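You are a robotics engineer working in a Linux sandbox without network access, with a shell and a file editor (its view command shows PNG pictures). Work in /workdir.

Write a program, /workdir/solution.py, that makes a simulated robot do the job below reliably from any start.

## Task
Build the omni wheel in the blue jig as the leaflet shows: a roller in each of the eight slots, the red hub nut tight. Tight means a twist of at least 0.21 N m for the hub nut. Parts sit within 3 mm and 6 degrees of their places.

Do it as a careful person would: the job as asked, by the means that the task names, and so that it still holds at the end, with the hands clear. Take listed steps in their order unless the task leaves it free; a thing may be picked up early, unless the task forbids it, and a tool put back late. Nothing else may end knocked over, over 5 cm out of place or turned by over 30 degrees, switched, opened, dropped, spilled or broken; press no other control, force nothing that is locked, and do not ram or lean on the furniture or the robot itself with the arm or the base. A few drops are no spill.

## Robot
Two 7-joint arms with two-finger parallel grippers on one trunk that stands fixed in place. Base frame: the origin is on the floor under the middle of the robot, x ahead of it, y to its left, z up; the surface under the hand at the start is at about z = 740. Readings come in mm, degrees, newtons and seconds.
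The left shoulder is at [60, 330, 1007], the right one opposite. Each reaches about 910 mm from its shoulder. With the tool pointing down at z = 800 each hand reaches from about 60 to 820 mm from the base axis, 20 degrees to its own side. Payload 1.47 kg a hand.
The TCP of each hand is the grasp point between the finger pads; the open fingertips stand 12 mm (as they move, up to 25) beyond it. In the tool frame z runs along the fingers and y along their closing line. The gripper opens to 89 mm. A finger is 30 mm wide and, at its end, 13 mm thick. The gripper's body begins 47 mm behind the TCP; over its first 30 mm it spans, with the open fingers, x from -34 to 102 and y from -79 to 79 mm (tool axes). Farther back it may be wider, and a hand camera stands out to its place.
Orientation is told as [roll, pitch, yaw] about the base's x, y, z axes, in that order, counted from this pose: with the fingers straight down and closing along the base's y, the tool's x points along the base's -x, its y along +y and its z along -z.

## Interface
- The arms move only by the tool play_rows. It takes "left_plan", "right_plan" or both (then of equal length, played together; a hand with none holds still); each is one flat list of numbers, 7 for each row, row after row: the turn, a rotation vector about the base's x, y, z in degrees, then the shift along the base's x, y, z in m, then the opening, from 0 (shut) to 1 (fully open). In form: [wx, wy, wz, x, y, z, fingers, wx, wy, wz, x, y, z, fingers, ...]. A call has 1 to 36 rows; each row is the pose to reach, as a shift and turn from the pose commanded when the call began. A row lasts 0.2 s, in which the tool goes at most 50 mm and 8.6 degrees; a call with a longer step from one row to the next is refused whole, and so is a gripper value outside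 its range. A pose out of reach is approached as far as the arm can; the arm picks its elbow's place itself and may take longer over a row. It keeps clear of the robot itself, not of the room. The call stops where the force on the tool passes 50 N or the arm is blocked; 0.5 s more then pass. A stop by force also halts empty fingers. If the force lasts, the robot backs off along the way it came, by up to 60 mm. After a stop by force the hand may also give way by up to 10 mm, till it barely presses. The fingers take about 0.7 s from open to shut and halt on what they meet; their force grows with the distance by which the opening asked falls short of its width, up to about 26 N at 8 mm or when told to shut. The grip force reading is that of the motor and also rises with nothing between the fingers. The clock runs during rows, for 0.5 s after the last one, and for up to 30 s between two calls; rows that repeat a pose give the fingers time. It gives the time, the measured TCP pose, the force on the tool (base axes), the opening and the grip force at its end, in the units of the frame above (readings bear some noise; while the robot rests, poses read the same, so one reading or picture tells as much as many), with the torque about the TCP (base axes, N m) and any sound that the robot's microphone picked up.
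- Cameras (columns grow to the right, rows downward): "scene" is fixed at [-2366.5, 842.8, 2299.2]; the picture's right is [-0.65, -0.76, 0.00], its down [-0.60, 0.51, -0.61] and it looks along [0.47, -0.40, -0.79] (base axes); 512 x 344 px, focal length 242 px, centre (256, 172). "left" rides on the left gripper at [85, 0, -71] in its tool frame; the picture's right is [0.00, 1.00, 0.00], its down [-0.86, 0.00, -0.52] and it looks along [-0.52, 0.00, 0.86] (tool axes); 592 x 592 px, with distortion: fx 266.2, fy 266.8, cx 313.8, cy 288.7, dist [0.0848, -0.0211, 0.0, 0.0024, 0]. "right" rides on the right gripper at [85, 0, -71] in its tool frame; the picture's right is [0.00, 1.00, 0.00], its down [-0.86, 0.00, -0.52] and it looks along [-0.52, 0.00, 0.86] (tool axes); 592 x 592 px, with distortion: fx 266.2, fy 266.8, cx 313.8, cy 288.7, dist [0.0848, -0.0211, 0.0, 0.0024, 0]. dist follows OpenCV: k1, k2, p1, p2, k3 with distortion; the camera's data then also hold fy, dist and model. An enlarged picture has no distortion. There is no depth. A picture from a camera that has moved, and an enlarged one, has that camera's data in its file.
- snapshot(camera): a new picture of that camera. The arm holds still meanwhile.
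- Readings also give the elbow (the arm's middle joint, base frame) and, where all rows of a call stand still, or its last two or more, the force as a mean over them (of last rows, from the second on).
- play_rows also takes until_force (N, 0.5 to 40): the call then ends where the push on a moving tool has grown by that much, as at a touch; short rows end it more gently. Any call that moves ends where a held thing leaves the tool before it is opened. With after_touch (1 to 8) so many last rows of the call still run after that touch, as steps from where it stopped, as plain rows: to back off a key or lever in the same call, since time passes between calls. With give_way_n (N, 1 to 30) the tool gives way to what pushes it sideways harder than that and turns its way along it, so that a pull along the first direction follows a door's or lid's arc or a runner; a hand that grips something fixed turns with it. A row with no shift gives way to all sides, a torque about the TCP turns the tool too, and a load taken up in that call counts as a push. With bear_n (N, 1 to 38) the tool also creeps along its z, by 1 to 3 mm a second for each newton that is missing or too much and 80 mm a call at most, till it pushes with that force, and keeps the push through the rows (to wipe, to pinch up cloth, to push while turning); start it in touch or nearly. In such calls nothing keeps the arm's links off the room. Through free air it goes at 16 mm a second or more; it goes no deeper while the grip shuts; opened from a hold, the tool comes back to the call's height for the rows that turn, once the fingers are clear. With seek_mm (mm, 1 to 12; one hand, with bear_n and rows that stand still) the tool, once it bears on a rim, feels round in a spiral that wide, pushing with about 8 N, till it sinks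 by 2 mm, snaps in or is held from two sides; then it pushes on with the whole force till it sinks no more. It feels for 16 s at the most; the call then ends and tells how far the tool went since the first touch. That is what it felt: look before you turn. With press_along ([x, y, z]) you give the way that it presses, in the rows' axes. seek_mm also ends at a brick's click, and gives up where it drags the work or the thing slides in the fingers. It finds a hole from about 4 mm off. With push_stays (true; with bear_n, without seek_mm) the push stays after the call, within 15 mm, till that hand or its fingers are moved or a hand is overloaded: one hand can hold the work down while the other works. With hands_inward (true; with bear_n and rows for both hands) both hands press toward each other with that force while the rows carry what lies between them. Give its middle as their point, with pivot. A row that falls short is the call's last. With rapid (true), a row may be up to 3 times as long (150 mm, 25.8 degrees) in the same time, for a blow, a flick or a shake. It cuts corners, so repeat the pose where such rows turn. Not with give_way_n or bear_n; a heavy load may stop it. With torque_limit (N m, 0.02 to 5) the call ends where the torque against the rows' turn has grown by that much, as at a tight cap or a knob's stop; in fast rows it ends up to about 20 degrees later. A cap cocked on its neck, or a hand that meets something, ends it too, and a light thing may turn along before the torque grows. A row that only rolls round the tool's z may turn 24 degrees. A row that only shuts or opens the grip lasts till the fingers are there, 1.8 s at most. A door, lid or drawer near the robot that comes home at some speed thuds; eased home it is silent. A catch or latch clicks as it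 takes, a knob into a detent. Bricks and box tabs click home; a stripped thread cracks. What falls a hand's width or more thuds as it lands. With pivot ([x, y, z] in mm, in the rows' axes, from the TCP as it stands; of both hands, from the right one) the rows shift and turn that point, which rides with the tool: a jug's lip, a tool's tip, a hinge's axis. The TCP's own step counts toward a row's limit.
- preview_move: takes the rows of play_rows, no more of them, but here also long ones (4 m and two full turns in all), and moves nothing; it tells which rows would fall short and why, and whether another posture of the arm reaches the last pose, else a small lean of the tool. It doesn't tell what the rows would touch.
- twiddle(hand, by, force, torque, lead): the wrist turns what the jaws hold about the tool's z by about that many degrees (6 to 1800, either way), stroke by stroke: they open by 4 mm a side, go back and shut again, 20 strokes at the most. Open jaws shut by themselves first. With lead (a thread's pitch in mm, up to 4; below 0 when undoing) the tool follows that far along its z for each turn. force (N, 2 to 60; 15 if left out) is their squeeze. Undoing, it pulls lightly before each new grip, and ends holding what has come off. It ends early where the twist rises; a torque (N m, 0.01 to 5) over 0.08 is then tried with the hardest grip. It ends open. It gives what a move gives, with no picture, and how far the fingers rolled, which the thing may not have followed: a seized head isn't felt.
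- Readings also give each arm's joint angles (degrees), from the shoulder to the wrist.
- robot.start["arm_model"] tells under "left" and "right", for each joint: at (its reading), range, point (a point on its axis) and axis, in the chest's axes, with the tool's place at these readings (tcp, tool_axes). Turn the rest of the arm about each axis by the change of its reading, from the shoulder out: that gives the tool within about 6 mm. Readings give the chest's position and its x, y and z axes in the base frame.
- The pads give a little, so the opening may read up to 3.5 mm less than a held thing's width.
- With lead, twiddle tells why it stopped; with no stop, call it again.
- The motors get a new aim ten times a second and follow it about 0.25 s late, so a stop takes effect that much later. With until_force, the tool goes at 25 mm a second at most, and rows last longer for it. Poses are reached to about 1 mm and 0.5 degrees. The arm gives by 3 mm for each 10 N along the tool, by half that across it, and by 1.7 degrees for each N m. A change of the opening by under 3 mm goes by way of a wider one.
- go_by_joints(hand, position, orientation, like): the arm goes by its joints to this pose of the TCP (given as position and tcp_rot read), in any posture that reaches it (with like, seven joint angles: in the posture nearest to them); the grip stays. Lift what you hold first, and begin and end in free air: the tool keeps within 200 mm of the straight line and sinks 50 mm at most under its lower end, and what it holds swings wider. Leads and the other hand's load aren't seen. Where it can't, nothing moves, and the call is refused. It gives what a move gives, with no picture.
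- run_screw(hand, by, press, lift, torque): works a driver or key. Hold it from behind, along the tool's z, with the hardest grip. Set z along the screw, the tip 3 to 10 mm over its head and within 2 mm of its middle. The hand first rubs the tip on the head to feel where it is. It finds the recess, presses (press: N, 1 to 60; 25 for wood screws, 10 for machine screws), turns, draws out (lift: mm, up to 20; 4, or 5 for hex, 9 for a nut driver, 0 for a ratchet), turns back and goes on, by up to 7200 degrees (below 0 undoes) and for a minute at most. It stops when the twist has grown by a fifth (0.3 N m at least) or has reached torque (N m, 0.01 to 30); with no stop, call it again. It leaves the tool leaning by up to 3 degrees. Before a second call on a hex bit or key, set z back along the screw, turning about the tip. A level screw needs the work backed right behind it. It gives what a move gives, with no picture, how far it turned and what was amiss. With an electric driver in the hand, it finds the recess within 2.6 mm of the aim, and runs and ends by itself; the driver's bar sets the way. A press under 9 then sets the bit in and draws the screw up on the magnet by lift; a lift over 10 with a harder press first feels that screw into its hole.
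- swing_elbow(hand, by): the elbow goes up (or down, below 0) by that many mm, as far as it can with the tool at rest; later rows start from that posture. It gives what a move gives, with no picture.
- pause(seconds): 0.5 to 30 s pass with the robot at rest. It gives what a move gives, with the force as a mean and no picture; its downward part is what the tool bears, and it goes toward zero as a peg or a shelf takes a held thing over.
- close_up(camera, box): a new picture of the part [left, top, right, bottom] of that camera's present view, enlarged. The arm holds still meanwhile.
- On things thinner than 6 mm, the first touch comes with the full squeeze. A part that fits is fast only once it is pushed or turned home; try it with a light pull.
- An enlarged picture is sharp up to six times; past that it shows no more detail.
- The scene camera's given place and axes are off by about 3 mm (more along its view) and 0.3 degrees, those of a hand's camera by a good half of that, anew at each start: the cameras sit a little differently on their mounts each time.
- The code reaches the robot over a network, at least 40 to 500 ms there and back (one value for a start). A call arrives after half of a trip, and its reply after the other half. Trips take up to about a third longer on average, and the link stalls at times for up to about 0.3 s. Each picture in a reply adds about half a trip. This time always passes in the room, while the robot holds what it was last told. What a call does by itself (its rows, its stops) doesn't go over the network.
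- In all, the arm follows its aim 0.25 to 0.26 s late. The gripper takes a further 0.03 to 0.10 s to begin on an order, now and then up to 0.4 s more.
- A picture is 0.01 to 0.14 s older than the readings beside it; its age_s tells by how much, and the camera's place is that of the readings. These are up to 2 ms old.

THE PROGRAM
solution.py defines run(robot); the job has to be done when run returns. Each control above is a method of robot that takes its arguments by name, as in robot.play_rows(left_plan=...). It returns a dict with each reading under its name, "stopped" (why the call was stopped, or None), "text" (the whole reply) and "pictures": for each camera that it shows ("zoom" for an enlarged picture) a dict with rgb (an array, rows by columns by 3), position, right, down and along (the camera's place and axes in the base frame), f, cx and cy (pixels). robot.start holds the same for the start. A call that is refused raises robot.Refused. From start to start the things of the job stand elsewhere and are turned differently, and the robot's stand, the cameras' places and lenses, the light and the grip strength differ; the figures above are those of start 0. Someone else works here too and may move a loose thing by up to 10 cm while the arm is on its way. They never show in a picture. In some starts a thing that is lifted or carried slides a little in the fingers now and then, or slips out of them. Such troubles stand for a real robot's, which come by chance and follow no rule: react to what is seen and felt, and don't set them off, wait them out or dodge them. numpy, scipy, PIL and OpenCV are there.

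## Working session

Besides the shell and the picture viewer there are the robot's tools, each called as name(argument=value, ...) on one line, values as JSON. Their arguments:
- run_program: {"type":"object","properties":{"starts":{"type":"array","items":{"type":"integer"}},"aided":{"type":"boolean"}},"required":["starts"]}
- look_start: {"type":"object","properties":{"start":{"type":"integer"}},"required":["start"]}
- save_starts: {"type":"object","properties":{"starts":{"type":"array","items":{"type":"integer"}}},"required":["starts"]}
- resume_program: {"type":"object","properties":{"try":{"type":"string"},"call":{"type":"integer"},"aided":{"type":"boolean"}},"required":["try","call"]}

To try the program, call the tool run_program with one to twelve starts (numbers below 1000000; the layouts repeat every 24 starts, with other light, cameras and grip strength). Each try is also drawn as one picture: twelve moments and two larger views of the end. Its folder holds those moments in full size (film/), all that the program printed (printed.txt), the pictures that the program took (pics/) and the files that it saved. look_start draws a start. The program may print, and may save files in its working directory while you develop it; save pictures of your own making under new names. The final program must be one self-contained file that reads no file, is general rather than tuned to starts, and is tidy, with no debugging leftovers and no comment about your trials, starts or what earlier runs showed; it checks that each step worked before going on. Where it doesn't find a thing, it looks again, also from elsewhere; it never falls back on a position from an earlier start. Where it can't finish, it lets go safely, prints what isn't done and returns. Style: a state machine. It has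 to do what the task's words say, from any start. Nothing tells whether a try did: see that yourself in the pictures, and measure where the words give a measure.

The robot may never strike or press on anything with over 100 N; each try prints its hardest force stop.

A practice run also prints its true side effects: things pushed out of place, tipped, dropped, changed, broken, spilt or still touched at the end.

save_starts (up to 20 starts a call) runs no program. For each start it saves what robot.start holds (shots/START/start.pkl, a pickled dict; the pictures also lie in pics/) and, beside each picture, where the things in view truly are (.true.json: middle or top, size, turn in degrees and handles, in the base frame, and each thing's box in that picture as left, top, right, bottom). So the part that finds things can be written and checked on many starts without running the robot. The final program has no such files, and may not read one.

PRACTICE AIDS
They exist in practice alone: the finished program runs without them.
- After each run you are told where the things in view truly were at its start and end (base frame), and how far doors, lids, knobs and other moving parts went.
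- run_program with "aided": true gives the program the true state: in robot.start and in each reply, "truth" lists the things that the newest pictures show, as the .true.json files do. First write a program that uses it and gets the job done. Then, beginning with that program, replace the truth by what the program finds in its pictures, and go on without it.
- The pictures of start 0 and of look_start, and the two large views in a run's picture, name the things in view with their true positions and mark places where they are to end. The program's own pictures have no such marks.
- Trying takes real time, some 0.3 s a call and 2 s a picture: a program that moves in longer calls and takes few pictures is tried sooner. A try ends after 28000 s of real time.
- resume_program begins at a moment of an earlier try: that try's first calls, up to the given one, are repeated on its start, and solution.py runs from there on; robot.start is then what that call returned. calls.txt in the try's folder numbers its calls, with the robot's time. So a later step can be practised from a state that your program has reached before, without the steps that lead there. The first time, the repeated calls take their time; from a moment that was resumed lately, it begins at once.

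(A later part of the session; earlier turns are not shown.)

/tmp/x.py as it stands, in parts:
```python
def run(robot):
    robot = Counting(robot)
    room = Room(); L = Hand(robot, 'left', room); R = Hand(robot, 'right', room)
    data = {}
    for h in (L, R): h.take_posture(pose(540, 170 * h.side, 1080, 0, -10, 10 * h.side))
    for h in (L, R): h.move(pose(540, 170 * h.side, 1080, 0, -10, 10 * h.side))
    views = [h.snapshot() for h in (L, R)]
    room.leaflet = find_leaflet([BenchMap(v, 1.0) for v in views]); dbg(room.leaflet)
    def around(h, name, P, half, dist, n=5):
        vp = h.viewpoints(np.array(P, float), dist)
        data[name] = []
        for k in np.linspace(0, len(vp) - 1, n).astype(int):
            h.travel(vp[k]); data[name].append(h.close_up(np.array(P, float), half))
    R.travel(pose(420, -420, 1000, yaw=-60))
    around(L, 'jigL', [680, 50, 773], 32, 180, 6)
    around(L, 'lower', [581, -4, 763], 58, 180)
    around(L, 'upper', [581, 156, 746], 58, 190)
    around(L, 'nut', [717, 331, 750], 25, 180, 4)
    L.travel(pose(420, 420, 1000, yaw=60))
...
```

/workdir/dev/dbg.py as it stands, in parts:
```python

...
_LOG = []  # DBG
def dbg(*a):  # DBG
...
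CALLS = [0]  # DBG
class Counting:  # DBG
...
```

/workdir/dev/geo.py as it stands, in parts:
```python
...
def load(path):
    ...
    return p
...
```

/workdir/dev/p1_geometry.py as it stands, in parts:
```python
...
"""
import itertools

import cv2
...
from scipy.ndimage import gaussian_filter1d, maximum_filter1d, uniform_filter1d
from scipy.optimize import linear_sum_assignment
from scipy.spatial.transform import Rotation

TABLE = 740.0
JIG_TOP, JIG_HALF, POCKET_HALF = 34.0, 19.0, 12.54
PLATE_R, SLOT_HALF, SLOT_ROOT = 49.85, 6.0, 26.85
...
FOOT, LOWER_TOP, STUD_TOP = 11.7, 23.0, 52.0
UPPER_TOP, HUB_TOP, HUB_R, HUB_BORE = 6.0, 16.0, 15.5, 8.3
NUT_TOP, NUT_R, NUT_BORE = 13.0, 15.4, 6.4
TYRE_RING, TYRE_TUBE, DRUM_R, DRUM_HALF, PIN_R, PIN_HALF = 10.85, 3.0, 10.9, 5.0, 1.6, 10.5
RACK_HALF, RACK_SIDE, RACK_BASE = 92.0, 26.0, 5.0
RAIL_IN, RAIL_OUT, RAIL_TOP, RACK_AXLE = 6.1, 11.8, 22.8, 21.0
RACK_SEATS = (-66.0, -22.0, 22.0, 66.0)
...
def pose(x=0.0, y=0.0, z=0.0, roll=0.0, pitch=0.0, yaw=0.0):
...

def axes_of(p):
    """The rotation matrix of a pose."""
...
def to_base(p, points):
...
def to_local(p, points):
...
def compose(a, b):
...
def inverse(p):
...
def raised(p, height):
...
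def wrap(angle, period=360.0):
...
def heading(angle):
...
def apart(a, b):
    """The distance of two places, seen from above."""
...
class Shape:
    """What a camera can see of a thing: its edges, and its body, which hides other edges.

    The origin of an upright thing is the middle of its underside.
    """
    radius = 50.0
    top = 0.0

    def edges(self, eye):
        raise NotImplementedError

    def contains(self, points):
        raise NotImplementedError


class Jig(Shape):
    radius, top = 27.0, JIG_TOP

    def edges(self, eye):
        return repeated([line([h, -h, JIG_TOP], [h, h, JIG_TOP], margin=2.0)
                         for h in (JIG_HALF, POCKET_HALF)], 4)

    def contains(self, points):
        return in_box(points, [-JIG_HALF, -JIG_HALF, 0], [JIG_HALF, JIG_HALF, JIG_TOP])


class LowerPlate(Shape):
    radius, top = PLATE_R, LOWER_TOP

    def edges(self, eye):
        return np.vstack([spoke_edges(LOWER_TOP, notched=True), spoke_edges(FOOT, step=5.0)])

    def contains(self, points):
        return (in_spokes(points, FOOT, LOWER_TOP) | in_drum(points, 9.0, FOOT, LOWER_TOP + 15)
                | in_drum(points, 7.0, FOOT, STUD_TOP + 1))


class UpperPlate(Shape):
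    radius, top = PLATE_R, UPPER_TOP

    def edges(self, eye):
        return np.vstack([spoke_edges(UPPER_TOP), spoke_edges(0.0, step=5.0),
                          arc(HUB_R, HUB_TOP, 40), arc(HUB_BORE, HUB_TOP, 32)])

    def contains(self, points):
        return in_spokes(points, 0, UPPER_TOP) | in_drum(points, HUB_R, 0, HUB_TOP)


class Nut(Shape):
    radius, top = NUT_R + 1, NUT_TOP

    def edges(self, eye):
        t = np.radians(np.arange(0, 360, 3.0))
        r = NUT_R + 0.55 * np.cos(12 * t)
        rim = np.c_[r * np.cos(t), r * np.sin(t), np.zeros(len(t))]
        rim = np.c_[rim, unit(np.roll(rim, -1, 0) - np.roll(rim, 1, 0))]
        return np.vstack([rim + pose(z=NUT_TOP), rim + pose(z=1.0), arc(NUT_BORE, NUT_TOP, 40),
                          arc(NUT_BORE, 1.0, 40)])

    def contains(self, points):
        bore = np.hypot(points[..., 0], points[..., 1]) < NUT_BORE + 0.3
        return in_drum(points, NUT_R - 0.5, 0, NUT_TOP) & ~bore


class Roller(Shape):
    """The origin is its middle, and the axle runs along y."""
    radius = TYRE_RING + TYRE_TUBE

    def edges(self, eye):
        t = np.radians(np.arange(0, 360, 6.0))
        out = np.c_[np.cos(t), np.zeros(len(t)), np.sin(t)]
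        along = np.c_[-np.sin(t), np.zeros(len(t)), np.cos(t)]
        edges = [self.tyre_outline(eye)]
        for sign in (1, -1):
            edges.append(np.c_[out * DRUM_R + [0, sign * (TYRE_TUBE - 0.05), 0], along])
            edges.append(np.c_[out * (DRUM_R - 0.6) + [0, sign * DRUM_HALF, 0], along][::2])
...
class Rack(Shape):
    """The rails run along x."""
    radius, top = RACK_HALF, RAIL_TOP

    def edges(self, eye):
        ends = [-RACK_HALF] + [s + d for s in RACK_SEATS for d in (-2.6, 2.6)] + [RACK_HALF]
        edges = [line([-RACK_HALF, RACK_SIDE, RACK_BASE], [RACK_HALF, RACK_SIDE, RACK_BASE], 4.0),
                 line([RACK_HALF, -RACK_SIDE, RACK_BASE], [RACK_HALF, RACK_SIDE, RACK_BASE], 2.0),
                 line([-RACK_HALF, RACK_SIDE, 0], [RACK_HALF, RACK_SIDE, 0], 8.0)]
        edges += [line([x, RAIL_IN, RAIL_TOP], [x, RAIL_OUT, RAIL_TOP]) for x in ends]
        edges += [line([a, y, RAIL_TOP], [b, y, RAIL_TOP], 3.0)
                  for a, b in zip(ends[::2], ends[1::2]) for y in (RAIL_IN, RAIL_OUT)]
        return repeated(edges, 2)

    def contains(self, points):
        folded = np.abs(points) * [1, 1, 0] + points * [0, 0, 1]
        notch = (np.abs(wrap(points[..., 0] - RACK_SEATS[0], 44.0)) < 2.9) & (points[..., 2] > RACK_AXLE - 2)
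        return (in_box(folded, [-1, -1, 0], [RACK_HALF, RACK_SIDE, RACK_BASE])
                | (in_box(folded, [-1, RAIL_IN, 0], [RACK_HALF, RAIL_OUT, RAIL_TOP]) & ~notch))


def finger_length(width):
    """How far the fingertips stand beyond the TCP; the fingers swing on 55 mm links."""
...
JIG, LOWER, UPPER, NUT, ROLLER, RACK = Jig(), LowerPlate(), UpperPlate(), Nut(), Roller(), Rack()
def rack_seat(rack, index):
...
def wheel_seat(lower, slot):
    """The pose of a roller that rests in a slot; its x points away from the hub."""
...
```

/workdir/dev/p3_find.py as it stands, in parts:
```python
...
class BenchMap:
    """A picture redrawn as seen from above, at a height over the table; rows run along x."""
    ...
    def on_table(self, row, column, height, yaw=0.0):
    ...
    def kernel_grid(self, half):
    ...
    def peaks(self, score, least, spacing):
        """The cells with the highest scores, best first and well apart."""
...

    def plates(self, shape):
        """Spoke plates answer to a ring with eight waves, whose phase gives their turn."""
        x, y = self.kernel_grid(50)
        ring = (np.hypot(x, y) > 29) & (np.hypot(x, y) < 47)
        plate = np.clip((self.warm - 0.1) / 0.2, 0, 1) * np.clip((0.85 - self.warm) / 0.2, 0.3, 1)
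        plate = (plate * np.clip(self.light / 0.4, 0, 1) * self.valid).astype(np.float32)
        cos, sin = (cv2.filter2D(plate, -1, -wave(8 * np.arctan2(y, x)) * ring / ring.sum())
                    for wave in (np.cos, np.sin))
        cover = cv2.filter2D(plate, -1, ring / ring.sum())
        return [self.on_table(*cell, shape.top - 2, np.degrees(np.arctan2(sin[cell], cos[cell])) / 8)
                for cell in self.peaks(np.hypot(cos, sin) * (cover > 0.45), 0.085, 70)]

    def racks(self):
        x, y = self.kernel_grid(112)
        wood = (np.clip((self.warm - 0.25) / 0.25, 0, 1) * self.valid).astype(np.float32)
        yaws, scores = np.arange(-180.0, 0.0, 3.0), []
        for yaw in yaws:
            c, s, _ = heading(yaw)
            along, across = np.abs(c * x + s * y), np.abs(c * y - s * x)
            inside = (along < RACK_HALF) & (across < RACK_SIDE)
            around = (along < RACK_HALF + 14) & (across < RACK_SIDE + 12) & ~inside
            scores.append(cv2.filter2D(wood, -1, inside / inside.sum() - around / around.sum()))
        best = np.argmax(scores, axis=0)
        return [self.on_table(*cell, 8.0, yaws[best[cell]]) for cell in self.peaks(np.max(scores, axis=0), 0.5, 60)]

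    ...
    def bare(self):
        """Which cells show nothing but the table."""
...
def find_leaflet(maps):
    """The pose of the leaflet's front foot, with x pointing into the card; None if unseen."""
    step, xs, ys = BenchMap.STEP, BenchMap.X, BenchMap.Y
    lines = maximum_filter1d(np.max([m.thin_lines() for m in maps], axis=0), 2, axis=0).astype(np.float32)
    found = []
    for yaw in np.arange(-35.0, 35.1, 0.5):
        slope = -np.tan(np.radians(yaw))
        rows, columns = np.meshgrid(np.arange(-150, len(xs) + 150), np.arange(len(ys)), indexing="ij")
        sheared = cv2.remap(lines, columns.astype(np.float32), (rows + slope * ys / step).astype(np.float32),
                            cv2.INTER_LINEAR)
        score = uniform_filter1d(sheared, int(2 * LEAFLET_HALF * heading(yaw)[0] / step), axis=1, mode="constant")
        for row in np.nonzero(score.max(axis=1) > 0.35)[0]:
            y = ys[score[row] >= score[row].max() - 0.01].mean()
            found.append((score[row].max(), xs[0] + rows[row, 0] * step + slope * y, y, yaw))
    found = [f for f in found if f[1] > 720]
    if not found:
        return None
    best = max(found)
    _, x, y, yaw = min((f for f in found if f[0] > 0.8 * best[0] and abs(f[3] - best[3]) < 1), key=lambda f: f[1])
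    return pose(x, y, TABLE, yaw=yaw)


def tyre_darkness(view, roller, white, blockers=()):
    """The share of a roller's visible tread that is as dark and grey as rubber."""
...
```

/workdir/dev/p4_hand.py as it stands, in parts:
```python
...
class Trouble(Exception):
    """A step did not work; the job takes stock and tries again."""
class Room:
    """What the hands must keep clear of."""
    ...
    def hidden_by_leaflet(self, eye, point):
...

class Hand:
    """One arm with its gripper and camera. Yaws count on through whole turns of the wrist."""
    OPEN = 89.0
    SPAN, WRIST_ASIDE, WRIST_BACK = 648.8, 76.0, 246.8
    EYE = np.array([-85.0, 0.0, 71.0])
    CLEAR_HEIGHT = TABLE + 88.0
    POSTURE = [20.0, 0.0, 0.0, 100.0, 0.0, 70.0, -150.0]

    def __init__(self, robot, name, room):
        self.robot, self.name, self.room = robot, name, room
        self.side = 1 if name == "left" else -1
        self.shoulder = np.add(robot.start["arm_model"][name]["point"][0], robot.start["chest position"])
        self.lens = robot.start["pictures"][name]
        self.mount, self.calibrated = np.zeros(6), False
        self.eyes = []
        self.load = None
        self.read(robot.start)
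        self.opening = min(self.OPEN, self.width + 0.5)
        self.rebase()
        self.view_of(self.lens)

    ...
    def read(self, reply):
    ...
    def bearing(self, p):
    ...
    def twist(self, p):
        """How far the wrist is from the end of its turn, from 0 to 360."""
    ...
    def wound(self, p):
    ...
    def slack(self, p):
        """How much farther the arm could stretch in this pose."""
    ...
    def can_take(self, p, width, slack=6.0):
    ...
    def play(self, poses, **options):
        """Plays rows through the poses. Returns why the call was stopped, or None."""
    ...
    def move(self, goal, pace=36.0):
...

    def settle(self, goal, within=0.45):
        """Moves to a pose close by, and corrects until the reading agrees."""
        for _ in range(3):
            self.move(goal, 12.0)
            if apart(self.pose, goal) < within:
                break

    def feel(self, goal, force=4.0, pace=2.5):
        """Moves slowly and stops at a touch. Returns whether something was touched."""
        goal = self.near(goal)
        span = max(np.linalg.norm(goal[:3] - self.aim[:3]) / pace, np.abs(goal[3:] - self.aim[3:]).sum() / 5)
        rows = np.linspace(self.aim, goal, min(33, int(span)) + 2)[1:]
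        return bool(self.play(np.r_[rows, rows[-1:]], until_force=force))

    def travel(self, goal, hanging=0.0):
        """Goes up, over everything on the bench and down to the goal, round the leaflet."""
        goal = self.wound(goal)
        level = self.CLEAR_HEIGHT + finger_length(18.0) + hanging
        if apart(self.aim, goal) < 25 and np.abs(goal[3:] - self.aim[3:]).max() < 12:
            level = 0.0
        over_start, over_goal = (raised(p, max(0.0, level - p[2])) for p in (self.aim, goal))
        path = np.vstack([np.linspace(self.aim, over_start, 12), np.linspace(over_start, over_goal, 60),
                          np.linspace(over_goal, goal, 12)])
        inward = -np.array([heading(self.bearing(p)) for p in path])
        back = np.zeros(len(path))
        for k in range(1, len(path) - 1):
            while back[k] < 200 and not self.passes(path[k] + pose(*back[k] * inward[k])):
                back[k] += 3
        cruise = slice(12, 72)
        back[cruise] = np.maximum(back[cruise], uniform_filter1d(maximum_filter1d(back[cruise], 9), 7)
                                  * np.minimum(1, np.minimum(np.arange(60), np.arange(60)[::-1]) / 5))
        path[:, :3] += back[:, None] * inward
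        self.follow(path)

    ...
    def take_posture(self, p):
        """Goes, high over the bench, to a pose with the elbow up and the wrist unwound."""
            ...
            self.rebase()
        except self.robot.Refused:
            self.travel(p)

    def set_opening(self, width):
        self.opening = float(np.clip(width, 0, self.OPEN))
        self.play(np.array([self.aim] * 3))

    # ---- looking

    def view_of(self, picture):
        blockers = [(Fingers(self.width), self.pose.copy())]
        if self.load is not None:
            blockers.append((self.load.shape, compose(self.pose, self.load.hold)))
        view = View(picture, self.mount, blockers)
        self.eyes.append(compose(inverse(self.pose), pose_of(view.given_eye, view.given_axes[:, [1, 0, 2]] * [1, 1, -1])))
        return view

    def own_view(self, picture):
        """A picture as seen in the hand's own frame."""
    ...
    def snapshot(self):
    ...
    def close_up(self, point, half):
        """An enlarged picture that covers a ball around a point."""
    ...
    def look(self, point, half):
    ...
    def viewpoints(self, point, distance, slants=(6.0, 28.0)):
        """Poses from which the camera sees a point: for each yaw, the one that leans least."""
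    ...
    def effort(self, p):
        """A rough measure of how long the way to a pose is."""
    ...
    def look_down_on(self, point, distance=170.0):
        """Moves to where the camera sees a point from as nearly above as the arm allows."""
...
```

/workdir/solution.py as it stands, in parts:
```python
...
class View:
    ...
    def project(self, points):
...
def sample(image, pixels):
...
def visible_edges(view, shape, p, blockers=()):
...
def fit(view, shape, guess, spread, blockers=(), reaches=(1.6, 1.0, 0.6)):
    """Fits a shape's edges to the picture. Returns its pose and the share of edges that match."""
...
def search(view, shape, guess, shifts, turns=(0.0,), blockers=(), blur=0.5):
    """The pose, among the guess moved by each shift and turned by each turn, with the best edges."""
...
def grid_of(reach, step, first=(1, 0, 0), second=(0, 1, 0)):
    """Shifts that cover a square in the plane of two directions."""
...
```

View /tmp/m.png

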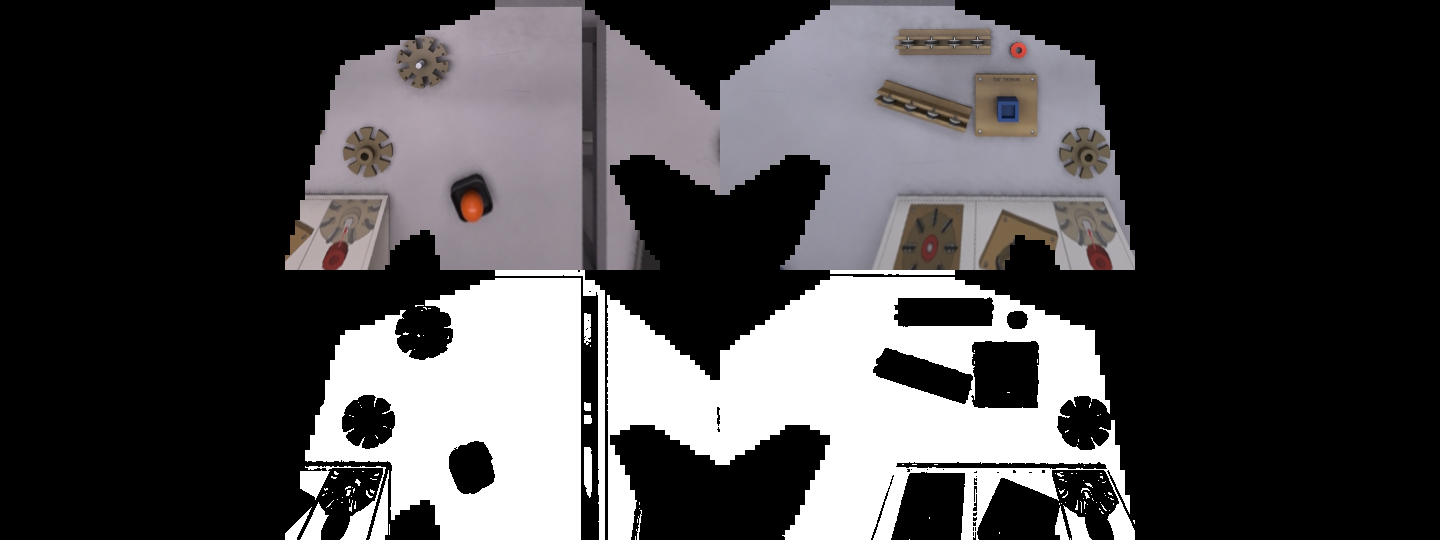

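```bash
cd /workdir; python - <<'E'
s=open('dev/p1_geometry.py').read()
s=s.replace("import itertools\n","import enum\nimport itertools\n").replace("from scipy.optimize import linear_sum_assignment\n","")
s=s.replace('''    The origin of an upright thing is the middle of its underside.
    """
    radius = 50.0
    top = 0.0
''','''    The origin of an upright thing is the middle of its underside. It looks the same after a
    turn by its period. The fingers meet it at grip_width, their tips at grip_height.
    """
    name = ""
    radius, top, period = 50.0, 0.0, 360.0
    grip_width, grip_height = 0.0, 0.0
''')
s=s.replace("    radius, top = 27.0, JIG_TOP\n",'    name = "jig"\n    radius, top, period = 27.0, JIG_TOP, 90.0\n')
s=s.replace("    radius, top = PLATE_R, LOWER_TOP\n",'    name = "lower plate"\n    radius, top, period = PLATE_R, LOWER_TOP, 45.0\n    grip_width, grip_height = 16.0, LOWER_TOP + 3.0\n')
s=s.replace("    radius, top = PLATE_R, UPPER_TOP\n",'    name = "upper plate"\n    radius, top, period = PLATE_R, UPPER_TOP, 45.0\n    grip_width, grip_height = 32.0, UPPER_TOP + 2.2\n')
s=s.replace("    radius, top = NUT_R + 1, NUT_TOP\n",'    name = "hub nut"\n    radius, top, period = NUT_R + 1, NUT_TOP, 30.0\n    grip_width, grip_height = 31.5, 2.8\n')
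s=s.replace("    radius = TYRE_RING + TYRE_TUBE\n",'    name = "roller"\n    radius, period = TYRE_RING + TYRE_TUBE, 180.0\n    grip_width = 2 * DRUM_HALF\n')
s=s.replace("    radius, top = RACK_HALF, RAIL_TOP\n",'    name = "rack"\n    radius, top, period = RACK_HALF, RAIL_TOP, 180.0\n')
open('dev/p1_geometry.py','w').write(s)

s=open('dev/p3_find.py').read()
a=s.index('    def plates(self, shape):'); b=s.index('    def racks(self):')
s=s[:a]+'''    def plates(self, shape):
        """Tan discs with something else around them."""
        radius = np.hypot(*self.kernel_grid(64))
        inside, around = radius < PLATE_R - 3, (radius > PLATE_R + 5) & (radius < PLATE_R + 14)
        tan = (np.clip((self.warm - 0.12) / 0.15, 0, 1) * self.valid).astype(np.float32)
        score = cv2.filter2D(tan, -1, inside / inside.sum() - around / around.sum())
        return [self.on_table(*cell, shape.top - 4) for cell in self.peaks(score, 0.42, 70)]

'''+s[b:]
s=s.replace("self.peaks(np.max(scores, axis=0), 0.5, 60)]","self.peaks(np.max(scores, axis=0), 0.42, 60)]\n\n    def candidates(self, shape):\n        finders = {JIG: self.jigs, NUT: self.nuts, RACK: self.racks}\n        return finders[shape]() if shape in finders else self.plates(shape)")
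open('dev/p3_find.py','w').write(s)

s=open('dev/p4_hand.py').read()
s=s.replace('''class Hand:
''','''class Load:
    """A part in the fingers; hold is its pose in the hand's frame."""

    def __init__(self, shape, hold):
        self.shape, self.hold = shape, hold

    def hanging(self):
        """How far it reaches below the fingertips."""
        below = self.shape.radius if self.shape is ROLLER else 0.0
        return max(0.0, below - self.hold[2] - finger_length(self.shape.grip_width))


class Hand:
''')
s=s.replace("self.mount, self.calibrated = np.zeros(6), False","self.mount, self.jig = np.zeros(6), None")
a=s.index('    def settle(self'); b=s.index('    def feel(self')
s=s[:a]+s[b:]
s=s.replace("def travel(self, goal, hanging=0.0):","def travel(self, goal):").replace("finger_length(18.0) + hanging","finger_length(18.0) + (self.load.hanging() if self.load else 0.0)")
s=s.replace('''    # ---- looking
''','''    def rise(self, height):
        self.move(raised(self.aim, height), 20.0)

    def park(self):
        place = pose(420, 420 * self.side, 1000, yaw=90 * self.side)
        if apart(self.pose, place) > 20:
            place[5] = self.bearing(place) + self.side * np.clip(self.twist(self.pose), 40, 320)
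            self.travel(place)

    # ---- gripping

    def holds(self, shape):
        return -4.5 < self.width - shape.grip_width < 2.0

    def take(self, shape, part, grasp):
        """Goes down from over a grasp pose and shuts the fingers on the part."""
        self.move(raised(grasp, max(14.0, shape.top + 10 - shape.grip_height)), 12.0)
        if self.feel(grasp, 5.0, 4.0) and self.pose[2] > grasp[2] + 2.5:
            raise Trouble(f"the fingers met something on the way to the {shape.name}")
        self.load = Load(shape, compose(inverse(self.pose), part))
        self.set_opening(0)
        if not self.holds(shape):
            raise Trouble(f"the fingers did not close on the {shape.name}")

    def release(self, gap):
        """Opens the fingers by a gap on each side of the load."""
        self.set_opening(self.load.shape.grip_width + 2 * gap)
        self.load = None

    def measure_load(self, picture=None):
        """Finds in a picture how the load sits in the fingers."""
        shape, hold = self.load.shape, self.load.hold
        if not self.holds(shape):
            raise Trouble(f"the {shape.name} has left the fingers")
        view = self.own_view(picture or self.close_up(to_base(self.pose, [0, 0, shape.top]  @ axes_of(hold).T + hold[:3]), shape.radius + 10))
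        spread = [1.5, 0.4, 1.5, 1.0, 0, 1.0] if shape is ROLLER else [2.0, 0.6, 2.0, 1.0, 3.0, 3.0]
        found, quality = fit(view, shape, hold, spread, reaches=(2.5, 1.6, 1.0, 0.6))
        dbg('load', shape.name, hold, '->', found, round(quality, 2))  # DBG
        keep(view, [(shape, found)], 'load')  # DBG
        if quality < 0.4:
            raise Trouble(f"the {shape.name} cannot be made out in the fingers")
        self.load.hold = found

    # ---- looking
''')
open('dev/p4_hand.py','w').write(s)
E
cat >> dev/dbg.py <<'E'
KEPT = []  # DBG
def keep(view, items, tag):  # DBG
    KEPT.append((CALLS[0], tag))  # DBG
    im = view.rgb.astype(np.uint8)[..., ::-1].copy()  # DBG
    for sh, p in items:  # DBG
        e = visible_edges(view, sh, p)  # DBG
        for u in view.project(to_base(p, e[:, :3])): cv2.circle(im, tuple(int(v) for v in np.round(u * 16)), 12, (0, 255, 0), -1, cv2.LINE_AA, 4)  # DBG
    cv2.imwrite(f'k{CALLS[0]:04d}_{tag}.jpg', im)  # DBG
E
cat > dev/p5_bench.py <<'E'

# ---------------------------------------------------------------- what is known of the bench

FLAT = np.array([3.0, 3.0, 0.3, 0.0, 0.0, 3.0])
LOOSE = np.array([3.0, 3.0, 2.5, 0.0, 0.0, 3.0])


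def identify(view, shape, guess, reach, spread=FLAT, blockers=()):
    """Looks for an upright thing near a guess. Returns its pose and how well it matches."""
    turns = np.arange(-6.0, 6.1, 2.0) if shape in (JIG, RACK) else np.arange(0.0, shape.period, 5.0)
    rough = search(view, shape, guess, grid_of(reach, 1.5), turns, blockers, blur=0.9)
    return fit(view, shape, rough, spread, blockers, (2.5, 1.6, 1.0, 0.6))


def roller_near(view, seat, blockers, reach=2.0):
    """Looks for an upright roller near a seat. Returns its pose and how well it matches."""
    rough = search(view, ROLLER, seat, grid_of(reach, 0.7), blockers=blockers)
    return fit(view, ROLLER, rough, [1.5, 1.5, 0.3, 1.5, 0.0, 2.0], blockers)


class Bench:
    """Where the things of the job were last seen."""
    SURE = {JIG: 0.6, LOWER: 0.45, UPPER: 0.5, NUT: 0.45, RACK: 0.35}

    def __init__(self, room):
        self.room = room
        self.places = {}
        self.racks = []
        self.rollers = []
        self.bare = np.zeros((len(BenchMap.X), len(BenchMap.Y)), bool)

    def forget(self):
        self.places = {shape: p for shape, p in self.places.items() if shape is JIG}
        self.racks, self.rollers = [], []

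    def lacks(self, shapes):
        return [s for s in shapes if (len(self.racks) < 2 if s is RACK else s not in self.places)]

    def scan(self, hand, view, shapes):
        """Checks, each in a close-up, what might be one of the missing things in a view."""
        chart = BenchMap(view, 10.0)
        self.bare[chart.valid] = chart.bare()[chart.valid]
        for shape in self.lacks(shapes):
            for guess in chart.candidates(shape):
                known = self.racks + list(self.places.values())
                if (not self.lacks([shape]) or guess[0] > 920 or self.room.hidden_by_leaflet(view.eye, guess)
                        or any(apart(guess, p) < 25 for p in known)):
                    continue
                close = hand.look(raised(guess, shape.top), shape.radius + 18)
                found, quality = identify(close, shape, guess, 10.0, LOOSE)
                dbg('scan', hand.name, shape.name, guess, found, round(quality, 2))  # DBG
                keep(close, [(shape, found)], 'scan')  # DBG
                if quality > self.SURE[shape]:
                    self.note(shape, found, close, chart.white)

    def note(self, shape, found, view, white):
        if shape is not RACK:
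            self.places[shape] = np.r_[found[:2], TABLE, found[3:]]
            return
        self.racks.append(np.r_[found[:2], TABLE, found[3:]])
        for index in range(len(RACK_SEATS)):
            darkness = tyre_darkness(view, rack_seat(found, index), white, [(RACK, found)])
            dbg('  seat', index, round(darkness, 2))  # DBG
            if darkness > 0.5:
                self.rollers.append(rack_seat(self.racks[-1], index))

    def clearance(self, points):
        """How far places on the table are from the nearest thing."""
        distance = cv2.distanceTransform(self.bare.astype(np.uint8), cv2.DIST_L2, 5) * BenchMap.STEP
        cells = (np.asarray(points)[:, :2] - [BenchMap.X[0], BenchMap.Y[0]]) / BenchMap.STEP
        return sample(distance, cells[:, ::-1])


# ---------------------------------------------------------------- planning grasps

HOVER = 42.0


def reachable(hand, p, width):
    return hand.can_take(p, width) and hand.can_take(raised(p, HOVER), width)


def upright_grasp(shape, part, yaw, pitch):
    """The hand's pose on an upright part; a leaning hand has the part near its lower corner."""
    side = -1.0 if pitch < 0 else 1.0
    corner = part[:3] + side * (15.0 if pitch == 0 else 8.0) * heading(yaw) + [0, 0, shape.grip_height]
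    turned = pose(pitch=pitch, yaw=yaw)
    return pose(*corner - to_base(turned, [15.0 * side, 0, -finger_length(shape.grip_width)]), *turned[3:])


def plan_grasp(hand, shape, part, bench, most_lean):
    """The least leaning grasp of an upright part, as (yaw, pitch); None if there is none."""
    width = shape.grip_width + 16
    for lean in np.arange(0.0, most_lean + 1, 6.0):
        options = []
        for pitch, yaw in itertools.product({lean, -lean}, np.arange(0.0, 360.0, 10.0)):
            p = upright_grasp(shape, part, yaw, pitch)
            if reachable(hand, p, width):
                tips = to_base(p, [[x, y * (width / 2 + 12), -25] for x in (-15, 0, 15) for y in (-1, 1)])
                crowding = np.maximum(0, 8 - bench.clearance(tips)).sum() if shape is NUT else 0.0
                options.append((hand.effort(p) + abs(hand.twist(p) - 180) / 8 + 2 * crowding, yaw, pitch))
        if options:
            return min(options)[1:]
    return None


def carrying_pose(hand, target, turns):
    """The hand's pose that brings its load to a target, turned by the handiest of the turns."""
    poses = [compose(target + pose(yaw=turn), inverse(hand.load.hold)) for turn in turns]
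    poses = [p for p in poses if reachable(hand, p, hand.load.shape.grip_width + 12)]
    if not poses:
        raise Trouble(f"the {hand.name} hand cannot bring the {hand.load.shape.name} to its place")
    return min(poses, key=lambda p: hand.effort(p) + abs(hand.twist(p) - 180) / 6)


def roller_hold(lean):
    """Where in the fingers a roller must sit, so that they clear its seat at this lean."""
    shift = np.clip(lean, -8.0, 8.0)
    depth = (3.8 + (15 - abs(shift)) * np.sin(np.radians(abs(lean)))) / np.cos(np.radians(lean))
    return pose(x=shift, z=-finger_length(ROLLER.grip_width) - depth)


def roller_grasp(seat, hold, stance):
    """The hand's pose for a roller in a seat; the stance is (turn, roll, pitch)."""
    turn, roll, pitch = stance
    hand = compose(compose(pose(*seat[:3], yaw=seat[5] + turn), pose(roll=roll)), pose(pitch=pitch))
    return compose(hand, pose(*-hold[:3]))


def roller_stances(hand, seat, lean, most_roll):
    """The gentlest stance, for each way round, in which a hand reaches a seat."""
    hold, found = roller_hold(lean), []
    tries = sorted(itertools.product(np.arange(-most_roll, most_roll + 1, 2.0), np.linspace(0, lean, 1 + int(abs(lean) / 4))),
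                   key=lambda t: 5 * abs(t[0]) + abs(t[1]))
    for turn in (0.0, 180.0):
        for roll, pitch in tries:
            if reachable(hand, roller_grasp(seat, hold, (turn, roll, pitch)), 22.0):
                found.append((turn, roll, pitch))
                break
    return found


class Transfer:
    """One roller's way from where it is to a slot, with the stances at both ends."""
    LEANS = (0.0, 8.0, 12.0, 16.0, 20.0, 24.0)

    def __init__(self, hand, source, slot, lean, taking, setting):
        self.hand, self.source, self.slot = hand, source, slot
        self.hold, self.taking, self.setting = roller_hold(lean), taking, setting

    @classmethod
    def plan(cls, hand, sources, slots, wheel):
        """The easiest transfer from one of the sources to one of the slots; None if there is none."""
        for size in cls.LEANS:
            options = []
            for lean in {size, -size}:
                ends = [(slot, stance, hand.wound(roller_grasp(wheel_seat(wheel, slot), roller_hold(lean), stance)))
                        for slot in slots for stance in roller_stances(hand, wheel_seat(wheel, slot), lean, 2)]
                for source in sources if ends else ():
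                    for taking in roller_stances(hand, source, lean, 2 + 2 * int(size / 12)):
                        start = hand.wound(roller_grasp(source, roller_hold(lean), taking))
                        for slot, setting, end in ends:
                            cost = (hand.effort(start) + abs(end[5] - start[5]) / 6 - hand.side * -source[1] / 10
                                    + 6 * (abs(taking[1]) + abs(setting[1])))
                            options.append((cost, cls(hand, source, slot, lean, taking, setting)))
            if options:
                return min(options, key=lambda option: option[0])[1]
        return None
E
cat > dev/p6_job.py <<'E'

# ---------------------------------------------------------------- the job

State = enum.Enum("State", "SURVEY CALIBRATE TAKE_LOWER SET_LOWER TAKE_ROLLER SET_ROLLER CHECK_ROLLERS "
                           "TAKE_UPPER SET_UPPER TAKE_NUT START_NUT TIGHTEN CHECK_WHEEL RECOVER LEAVE END")


class Job:
    """The state machine. Each state is a method that returns the next state."""
    MOST_TROUBLES = 12
    VANTAGES = [pose(540, 170, 1080, 0, -10, 10), pose(610, 40, 1020, 0, 0, -10), pose(610, 380, 1020, 0, 0, 30),
                pose(660, 200, 980, 0, -5, 90), pose(560, 100, 980, 0, 0, 150)]
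    THREAD_PITCH, TIGHT = 2.0, 0.3

    def __init__(self, robot):
        self.robot, self.room = robot, Room()
        self.hands = [Hand(robot, name, self.room) for name in ("left", "right")]
        self.bench = Bench(self.room)
        self.fitter = None
        self.wheel = None
        self.filled = set()
        self.transfer = None
        self.covered = self.nut_on = self.tight = self.checked = False
        self.troubles = 0

    def run(self):
        state = State.SURVEY
        while state is not State.END:
            dbg('STATE', state.name, CALLS[0])  # DBG
            try:
                state = getattr(self, state.name.lower())()
            except (Trouble, self.robot.Refused) as trouble:
                print(f"{state.name}: {trouble}")
                dbg('TROUBLE', trouble)  # DBG
                self.troubles += 1
                state = State.END if state is State.LEAVE else State.RECOVER if self.troubles < self.MOST_TROUBLES else State.LEAVE
        print("Not done: " + ", ".join(self.undone()) if self.undone() else "The wheel is built and its nut is tight.")

    def undone(self):
        steps = [("the lower plate", self.wheel is not None), (f"{8 - len(self.filled)} rollers", len(self.filled) == 8),
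                 ("the upper plate", self.covered), ("the hub nut", self.nut_on), ("tightening", self.tight),
                 ("the last check", self.checked)]
        return [name for name, done in steps if not done]

    def next_step(self):
        if self.fitter is None:
            return State.CALIBRATE
        if self.wheel is None:
            return State.TAKE_LOWER
        if not self.covered:
            return State.TAKE_ROLLER if len(self.filled) < 8 else State.CHECK_ROLLERS
        if not self.nut_on:
            return State.TAKE_NUT
        return State.CHECK_WHEEL if self.tight else State.TIGHTEN

    def use(self, hand):
        """Clears the bench for one hand."""
        for other in self.hands:
            if other is not hand:
                other.park()
        return hand

    # ---- looking round

    def survey(self):
        needs = {JIG: True, LOWER: self.wheel is None, RACK: len(self.filled) < 8, UPPER: not self.covered, NUT: not self.nut_on}
        wanted = [shape for shape, needed in needs.items() if needed]
        self.bench.forget()
        first = [self.VANTAGES[0] * [1, hand.side, 1, 1, 1, hand.side] for hand in self.hands]
        for hand, p in zip(self.hands, first):
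            hand.take_posture(p) if self.fitter is None else hand.travel(p)
        views = [hand.snapshot() for hand in self.hands]
        if self.room.leaflet is None:
            self.room.leaflet = find_leaflet([BenchMap(view, 1.0) for view in views])
        dbg('leaflet', self.room.leaflet)  # DBG
        for hand, view in zip(self.hands, views):
            self.bench.scan(hand, view, wanted)
        for vantage, hand in itertools.product(self.VANTAGES[1:], self.hands):
            if self.bench.lacks(wanted):
                self.use(hand).travel(vantage * [1, hand.side, 1, 1, 1, hand.side])
                self.bench.scan(hand, hand.snapshot(), wanted)
        if self.bench.lacks(wanted):
            raise Trouble("not found: " + ", ".join(shape.name for shape in self.bench.lacks(wanted)))
        self.room.jig = self.bench.places[JIG]
        return self.next_step()

    def calibrate(self):
        """Each hand looks at the jig from several sides, to learn how its camera is mounted."""
        jig = self.room.jig
        order = sorted(self.hands, key=lambda hand: hand.slack(raised(jig, 80)))
        for hand in (hand for hand in order if hand.jig is None):
            self.use(hand)
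            top = raised(jig, JIG_TOP)
            options = hand.viewpoints(top, 175.0) or hand.viewpoints(top, 260.0)
            if not options:
                raise Trouble(f"the {hand.name} hand cannot get a view of the jig")
            views = []
            for k in np.linspace(0, len(options) - 1, 4).astype(int):
                hand.travel(options[k])
                views.append(hand.look(top, 34.0))
            guess = identify(views[0], JIG, jig, 6.0, LOOSE)[0] * [1, 1, 0, 0, 0, 1] + pose(z=TABLE)
            found, mount, quality = calibrate(views, JIG, guess, [5, 5, 0.05, 0, 0, 3], hand.mount)
            dbg('calibrate', hand.name, found, mount, quality)  # DBG
            if quality < 0.6:
                raise Trouble(f"the {hand.name} camera's views of the jig disagree")
            hand.jig, hand.mount = found, mount
        self.fitter = order[-1]
        return self.next_step()

    # ---- plates and nut

    def pick(self, hand, shape, stance):
        """Picks up an upright part, after a last look from just above it."""
        part = self.bench.places[shape]
        self.use(hand).opening = shape.grip_width + 16
        hand.travel(raised(upright_grasp(shape, part, *stance), HOVER))
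        view = hand.look(raised(part, shape.top), shape.radius + 12)
        found, quality = identify(view, shape, part, 7.0)
        dbg('pick', shape.name, part, found, round(quality, 2))  # DBG
        keep(view, [(shape, found)], 'pick')  # DBG
        if quality < Bench.SURE[shape]:
            raise Trouble(f"the {shape.name} is not where it was")
        hand.take(shape, found, upright_grasp(shape, found, *stance))
        hand.rise(15.0)
        del self.bench.places[shape]

    def put_down(self, hand, near):
        """Sets the load on bare table, close to a place and where the fitter can take it upright."""
        shape = hand.load.shape
        spots = np.array([pose(x, y, TABLE) for x in np.arange(535.0, 760.0, 10) for y in np.arange(-400.0, 400.0, 10)])
        spots = spots[self.bench.clearance(spots) > max(shape.radius + 14, 48.0)]
        for spot in sorted(spots, key=lambda p: apart(p, near)):
            if min(h.slack(raised(spot, 110)) for h in (self.fitter, hand)) > 25:
                break
        else:
            raise Trouble(f"there is no room to set down the {shape.name}")
        goal = carrying_pose(hand, spot, np.arange(0.0, 360.0, 15.0))
        hand.travel(raised(goal, 15.0))
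        hand.feel(raised(goal, -3.0), 3.0)
        self.bench.places[shape] = compose(hand.pose, hand.load.hold) * [1, 1, 0, 0, 0, 1] + pose(z=TABLE)
        hand.release(8.0)
        hand.rise(HOVER)

    def fetch(self, shape):
        """Brings a part into the fitter's upright hand, by way of the table if it lies out of reach."""
        stance = plan_grasp(self.fitter, shape, self.bench.places[shape], self.bench, 0.0)
        if stance is None:
            part = self.bench.places[shape]
            carrier = max(self.hands, key=lambda hand: hand.slack(raised(part, 60)))
            stance = plan_grasp(carrier, shape, part, self.bench, 30.0)
            if stance is None:
                raise Trouble(f"the {shape.name} is out of reach")
            self.pick(carrier, shape, stance)
            self.put_down(carrier, (part + self.room.jig) / 2)
            stance = plan_grasp(self.fitter, shape, self.bench.places[shape], self.bench, 0.0)
        if stance is None:
            raise Trouble(f"the {shape.name} is out of reach")
        self.pick(self.fitter, shape, stance)

    def lower_onto(self, target, turns, height, force=4.0):
        """Brings the fitter's load down on a target from a height. Returns how far above it that ended."""
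        hand = self.fitter
        over = raised(carrying_pose(hand, target, turns), height)
        target = target + pose(yaw=min(turns, key=lambda t: abs(wrap(target[5] + t - over[5] - hand.load.hold[5]))))
        if apart(hand.pose, over) < 10:
            hand.move(raised(hand.aim, max(0.0, over[2] - hand.aim[2])), 12.0)
            hand.move(over)
        else:
            hand.travel(over)
        hand.measure_load()
        goal = compose(target, inverse(hand.load.hold))
        hand.move(raised(goal, height - 3), 12.0)
        hand.feel(raised(goal, -2.5), force, 2.0)
        dbg('lowered', compose(hand.pose, hand.load.hold), 'target', target, hand.force)  # DBG
        return hand.pose[2] - goal[2]

    def measure_wheel(self, hand, view, spread=FLAT):
        """Fits the lower plate in the jig, where it has some play."""
        rollers = [(ROLLER, wheel_seat(self.wheel, slot)) for slot in self.filled]
        guess = np.r_[self.wheel[:2], TABLE + JIG_TOP - FOOT, 0, 0, self.wheel[5]]
        guess = search(view, LOWER, guess, grid_of(2.0, 1.0), np.arange(-4.5, 4.6, 1.5), rollers)
        found, quality = fit(view, LOWER, guess, spread, rollers)
        dbg('wheel', hand.name, found, round(quality, 2))  # DBG
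        keep(view, [(LOWER, found)], 'wheel')  # DBG
        if quality < 0.4:
            raise Trouble("the lower plate is not seen in the jig")
        self.wheel = found

    def take_lower(self):
        self.fetch(LOWER)
        return State.SET_LOWER

    def set_lower(self):
        """The square foot under the plate cannot be seen, so both ways that it may stand are tried."""
        hand = self.fitter
        target = raised(hand.jig, JIG_TOP - FOOT)
        first = compose(carrying_pose(hand, target, np.arange(0.0, 360.0, 45.0)), hand.load.hold)[5] - target[5]
        for attempt in range(6):
            if self.lower_onto(target, [first + 45.0 * (attempt % 2)], FOOT + 9) < 3.0:
                break
        else:
            raise Trouble("the lower plate's foot does not enter the jig")
        self.wheel = compose(hand.pose, hand.load.hold)
        hand.release(8.0)
        hand.rise(55.0)
        self.measure_wheel(hand, hand.look(raised(self.wheel, LOWER_TOP), 60.0), np.array([3, 3, 3, 2, 2, 3.0]))
        return State.TAKE_ROLLER

    # ---- rollers

    def plan_transfer(self):
        empty = [slot for slot in range(8) if slot not in self.filled]
        hands = sorted(self.hands, key=lambda hand: -min(hand.slack(raised(p, 30)) for p in self.bench.rollers))
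        for hand in hands:
            transfer = Transfer.plan(hand, self.bench.rollers, empty, self.wheel)
            if transfer:
                return transfer
        refillable = [slot for slot in self.filled if Transfer.plan(hands[0], self.bench.rollers, [slot], self.wheel)]
        transfer = Transfer.plan(hands[1], [wheel_seat(self.wheel, slot) for slot in refillable], empty, self.wheel)
        if transfer is None:
            raise Trouble("no hand can bring a roller to an empty slot")
        return transfer

    def take_roller(self):
        if not self.bench.rollers:
            raise Trouble("no roller is left in the racks")
        transfer = self.transfer = self.plan_transfer()
        hand, source = self.use(transfer.hand), transfer.source
        dbg('transfer', hand.name, source, transfer.slot, transfer.hold, transfer.taking, transfer.setting)  # DBG
        hand.opening = ROLLER.grip_width + 9
        hand.travel(raised(roller_grasp(source, transfer.hold, transfer.taking), HOVER))
        view = hand.look(source, 30.0)
        stands = [(RACK, rack) for rack in self.bench.racks] + [(LOWER, self.wheel)]
        found, quality = roller_near(view, source, [s for s in stands if apart(s[1], source) < 80], 5.0)
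        dbg('roller', source, found, round(quality, 2))  # DBG
        keep(view, [(ROLLER, found)], 'roller')  # DBG
        if quality < 0.5:
            raise Trouble("the roller is not where it was")
        self.bench.rollers = [p for p in self.bench.rollers if apart(p, source) > 10]
        self.filled = {slot for slot in self.filled if apart(wheel_seat(self.wheel, slot), source) > 10}
        hand.take(ROLLER, found, roller_grasp(found, transfer.hold, transfer.taking))
        hand.load.hold *= [1, 0, 1, 0, 0, 0]
        hand.move(raised(hand.aim, 18.0), 8.0)
        return State.SET_ROLLER

    def set_roller(self):
        transfer, hand = self.transfer, self.transfer.hand

        def goal():
            return roller_grasp(wheel_seat(self.wheel, transfer.slot), hand.load.hold, transfer.setting)

        hand.travel(raised(goal(), 26.0))
        for _ in range(3):
            picture = hand.close_up(wheel_seat(self.wheel, transfer.slot), 55.0)
            hand.measure_load(picture)
            self.measure_wheel(hand, hand.view_of(picture))
            hand.move(raised(goal(), 17.0), 8.0)
            hand.feel(raised(goal(), -0.7), 4.0, 2.0)
            dbg('set', to_local(wheel_seat(self.wheel, transfer.slot), to_base(hand.pose, hand.load.hold[:3])), hand.force)  # DBG
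            if hand.pose[2] - goal()[2] < 1.8:
                break
            hand.move(raised(goal(), 26.0), 8.0)
        else:
            raise Trouble("the roller does not go down into its slot")
        hand.release(2.5)
        hand.rise(HOVER)
        seat = wheel_seat(self.wheel, transfer.slot)
        view = hand.look(seat, 30.0)
        found, quality = roller_near(view, seat, [(LOWER, self.wheel)])
        dbg('seated', to_local(seat, found[:3]), wrap(found[3:] - seat[3:]), round(quality, 2))  # DBG
        keep(view, [(ROLLER, found)], 'seated')  # DBG
        if quality < 0.5:
            raise Trouble("the roller is not seen in its slot")
        self.filled.add(transfer.slot)
        return self.next_step()

    def check_rollers(self):
        hand = self.use(self.fitter)
        hand.opening = UPPER.grip_width + 16
        hand.look_down_on(raised(self.wheel, LOWER_TOP))
        view = hand.look(raised(self.wheel, LOWER_TOP), 62.0)
        self.measure_wheel(hand, view)
        for slot in range(8):
            seat = wheel_seat(self.wheel, slot)
            found, quality = roller_near(view, seat, [(LOWER, self.wheel)])
            dbg('check', slot, to_local(seat, found[:3]), wrap(found[3:] - seat[3:]), round(quality, 2))  # DBG
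        return State.TAKE_UPPER

    # ---- closing the wheel

    def take_upper(self):
        self.fetch(UPPER)
        return State.SET_UPPER

    def set_upper(self):
        hand = self.fitter
        target = raised(self.wheel, LOWER_TOP)
        for attempt in range(3):
            if self.lower_onto(target, np.arange(0.0, 360.0, 45.0), STUD_TOP - LOWER_TOP + 9, 6.0) < 1.8:
                break
        else:
            raise Trouble("the upper plate does not go down on the rollers")
        hand.release(4.0)
        hand.rise(55.0)
        view = hand.look(raised(target, UPPER_TOP), 60.0)
        found, quality = fit(view, UPPER, target, [2, 2, 2, 2, 2, 2], [(ROLLER, wheel_seat(self.wheel, k)) for k in range(8)])
        dbg('upper', found, target, round(quality, 2))  # DBG
        keep(view, [(UPPER, found)], 'upper')  # DBG
        self.wheel[:2] = found[:2]
        self.covered = True
        return State.TAKE_NUT

    def take_nut(self):
        self.fetch(NUT)
        return State.START_NUT

    def start_nut(self):
        hand = self.fitter
        target = raised(self.wheel, STUD_TOP)
        self.lower_onto(target, np.arange(0.0, 360.0, 10.0), 10.0, 3.0)
        self.nut_on = True
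        return State.LEAVE if STOP else State.TIGHTEN

    def tighten(self):
        return State.LEAVE

    def check_wheel(self):
        return State.LEAVE

    # ---- after trouble, and at the end

    def recover(self):
        return State.END

    def leave(self):
        return State.END


def run(robot):
    robot = Counting(robot)  # DBG
    Job(robot).run()
E
cat > dev/mk.sh <<'E'
#!/bin/bash
cd /workdir; cat dev/p[1-6]*.py dev/dbg.py "$@" > solution.py; python -c "import ast;ast.parse(open('/workdir/solution.py').read())"
E
chmod +x dev/mk.sh; echo "STOP=True" > /tmp/x.py; dev/mk.sh /tmp/x.py; python -m pyflakes solution.py 2>&1 | head
```

```text
python3.13: No module named pyflakes
```

run_program(starts=[0])

```text
start 0: the program ran to its end; ended at 86 s after 59 calls; force stops 0; side effects: none; picture: runs/009_start0/film.png
truly, at the start (base frame, mm): lower spoke plate middle [581.0, -4.0, 766.0], turned -58.0 degrees; upper spoke plate middle [581.0, 156.0, 748.0], turned 59.0 degrees; wheel roller middle [538.0, -123.0, 761.0], turned 7.0 degrees; wheel roller middle [544.0, -167.0, 761.0], turned 7.0 degrees; wheel roller middle [549.0, -211.0, 761.0], turned 7.0 degrees; wheel roller middle [555.0, -254.0, 761.0], turned 7.0 degrees; wheel roller middle [666.0, -126.0, 761.0], turned 13.0 degrees; wheel roller middle [676.0, -169.0, 761.0], turned 13.0 degrees; wheel roller middle [686.0, -212.0, 761.0], turned 13.0 degrees; wheel roller middle [696.0, -255.0, 761.0], turned 13.0 degrees; hub nut middle [717.0, 331.0, 746.0], turned -79.0 degrees; roller rack middle [546.0, -189.0, 751.0], turned -83.0 degrees; roller rack middle [681.0, -191.0, 751.0], turned -77.0 degrees; leaflet middle [968.0, -79.0, 873.0],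 turned -70.0 degrees
truly, at the end (base frame, mm): lower spoke plate middle [581.0, -4.0, 766.0], turned -58.0 degrees; upper spoke plate middle [581.0, 156.0, 748.0], turned 59.0 degrees; wheel roller middle [538.0, -123.0, 761.0], turned 7.0 degrees; wheel roller middle [544.0, -167.0, 761.0], turned 7.0 degrees; wheel roller middle [549.0, -211.0, 761.0], turned 7.0 degrees; wheel roller middle [555.0, -254.0, 761.0], turned 7.0 degrees; wheel roller middle [666.0, -126.0, 761.0], turned 13.0 degrees; wheel roller middle [676.0, -169.0, 761.0], turned 13.0 degrees; wheel roller middle [686.0, -212.0, 761.0], turned 13.0 degrees; wheel roller middle [696.0, -255.0, 761.0], turned 13.0 degrees; hub nut middle [717.0, 331.0, 746.0], turned -79.0 degrees; roller rack middle [546.0, -189.0, 751.0], turned -83.0 degrees; roller rack middle [681.0, -191.0, 751.0], turned -77.0 degrees; leaflet middle [968.0, -79.0, 873.0], turned -70.0 degrees
SURVEY: not found: upper plate
Not done: the lower plate, 8 rollers, the upper plate, the hub nut, tightening, the last check
```

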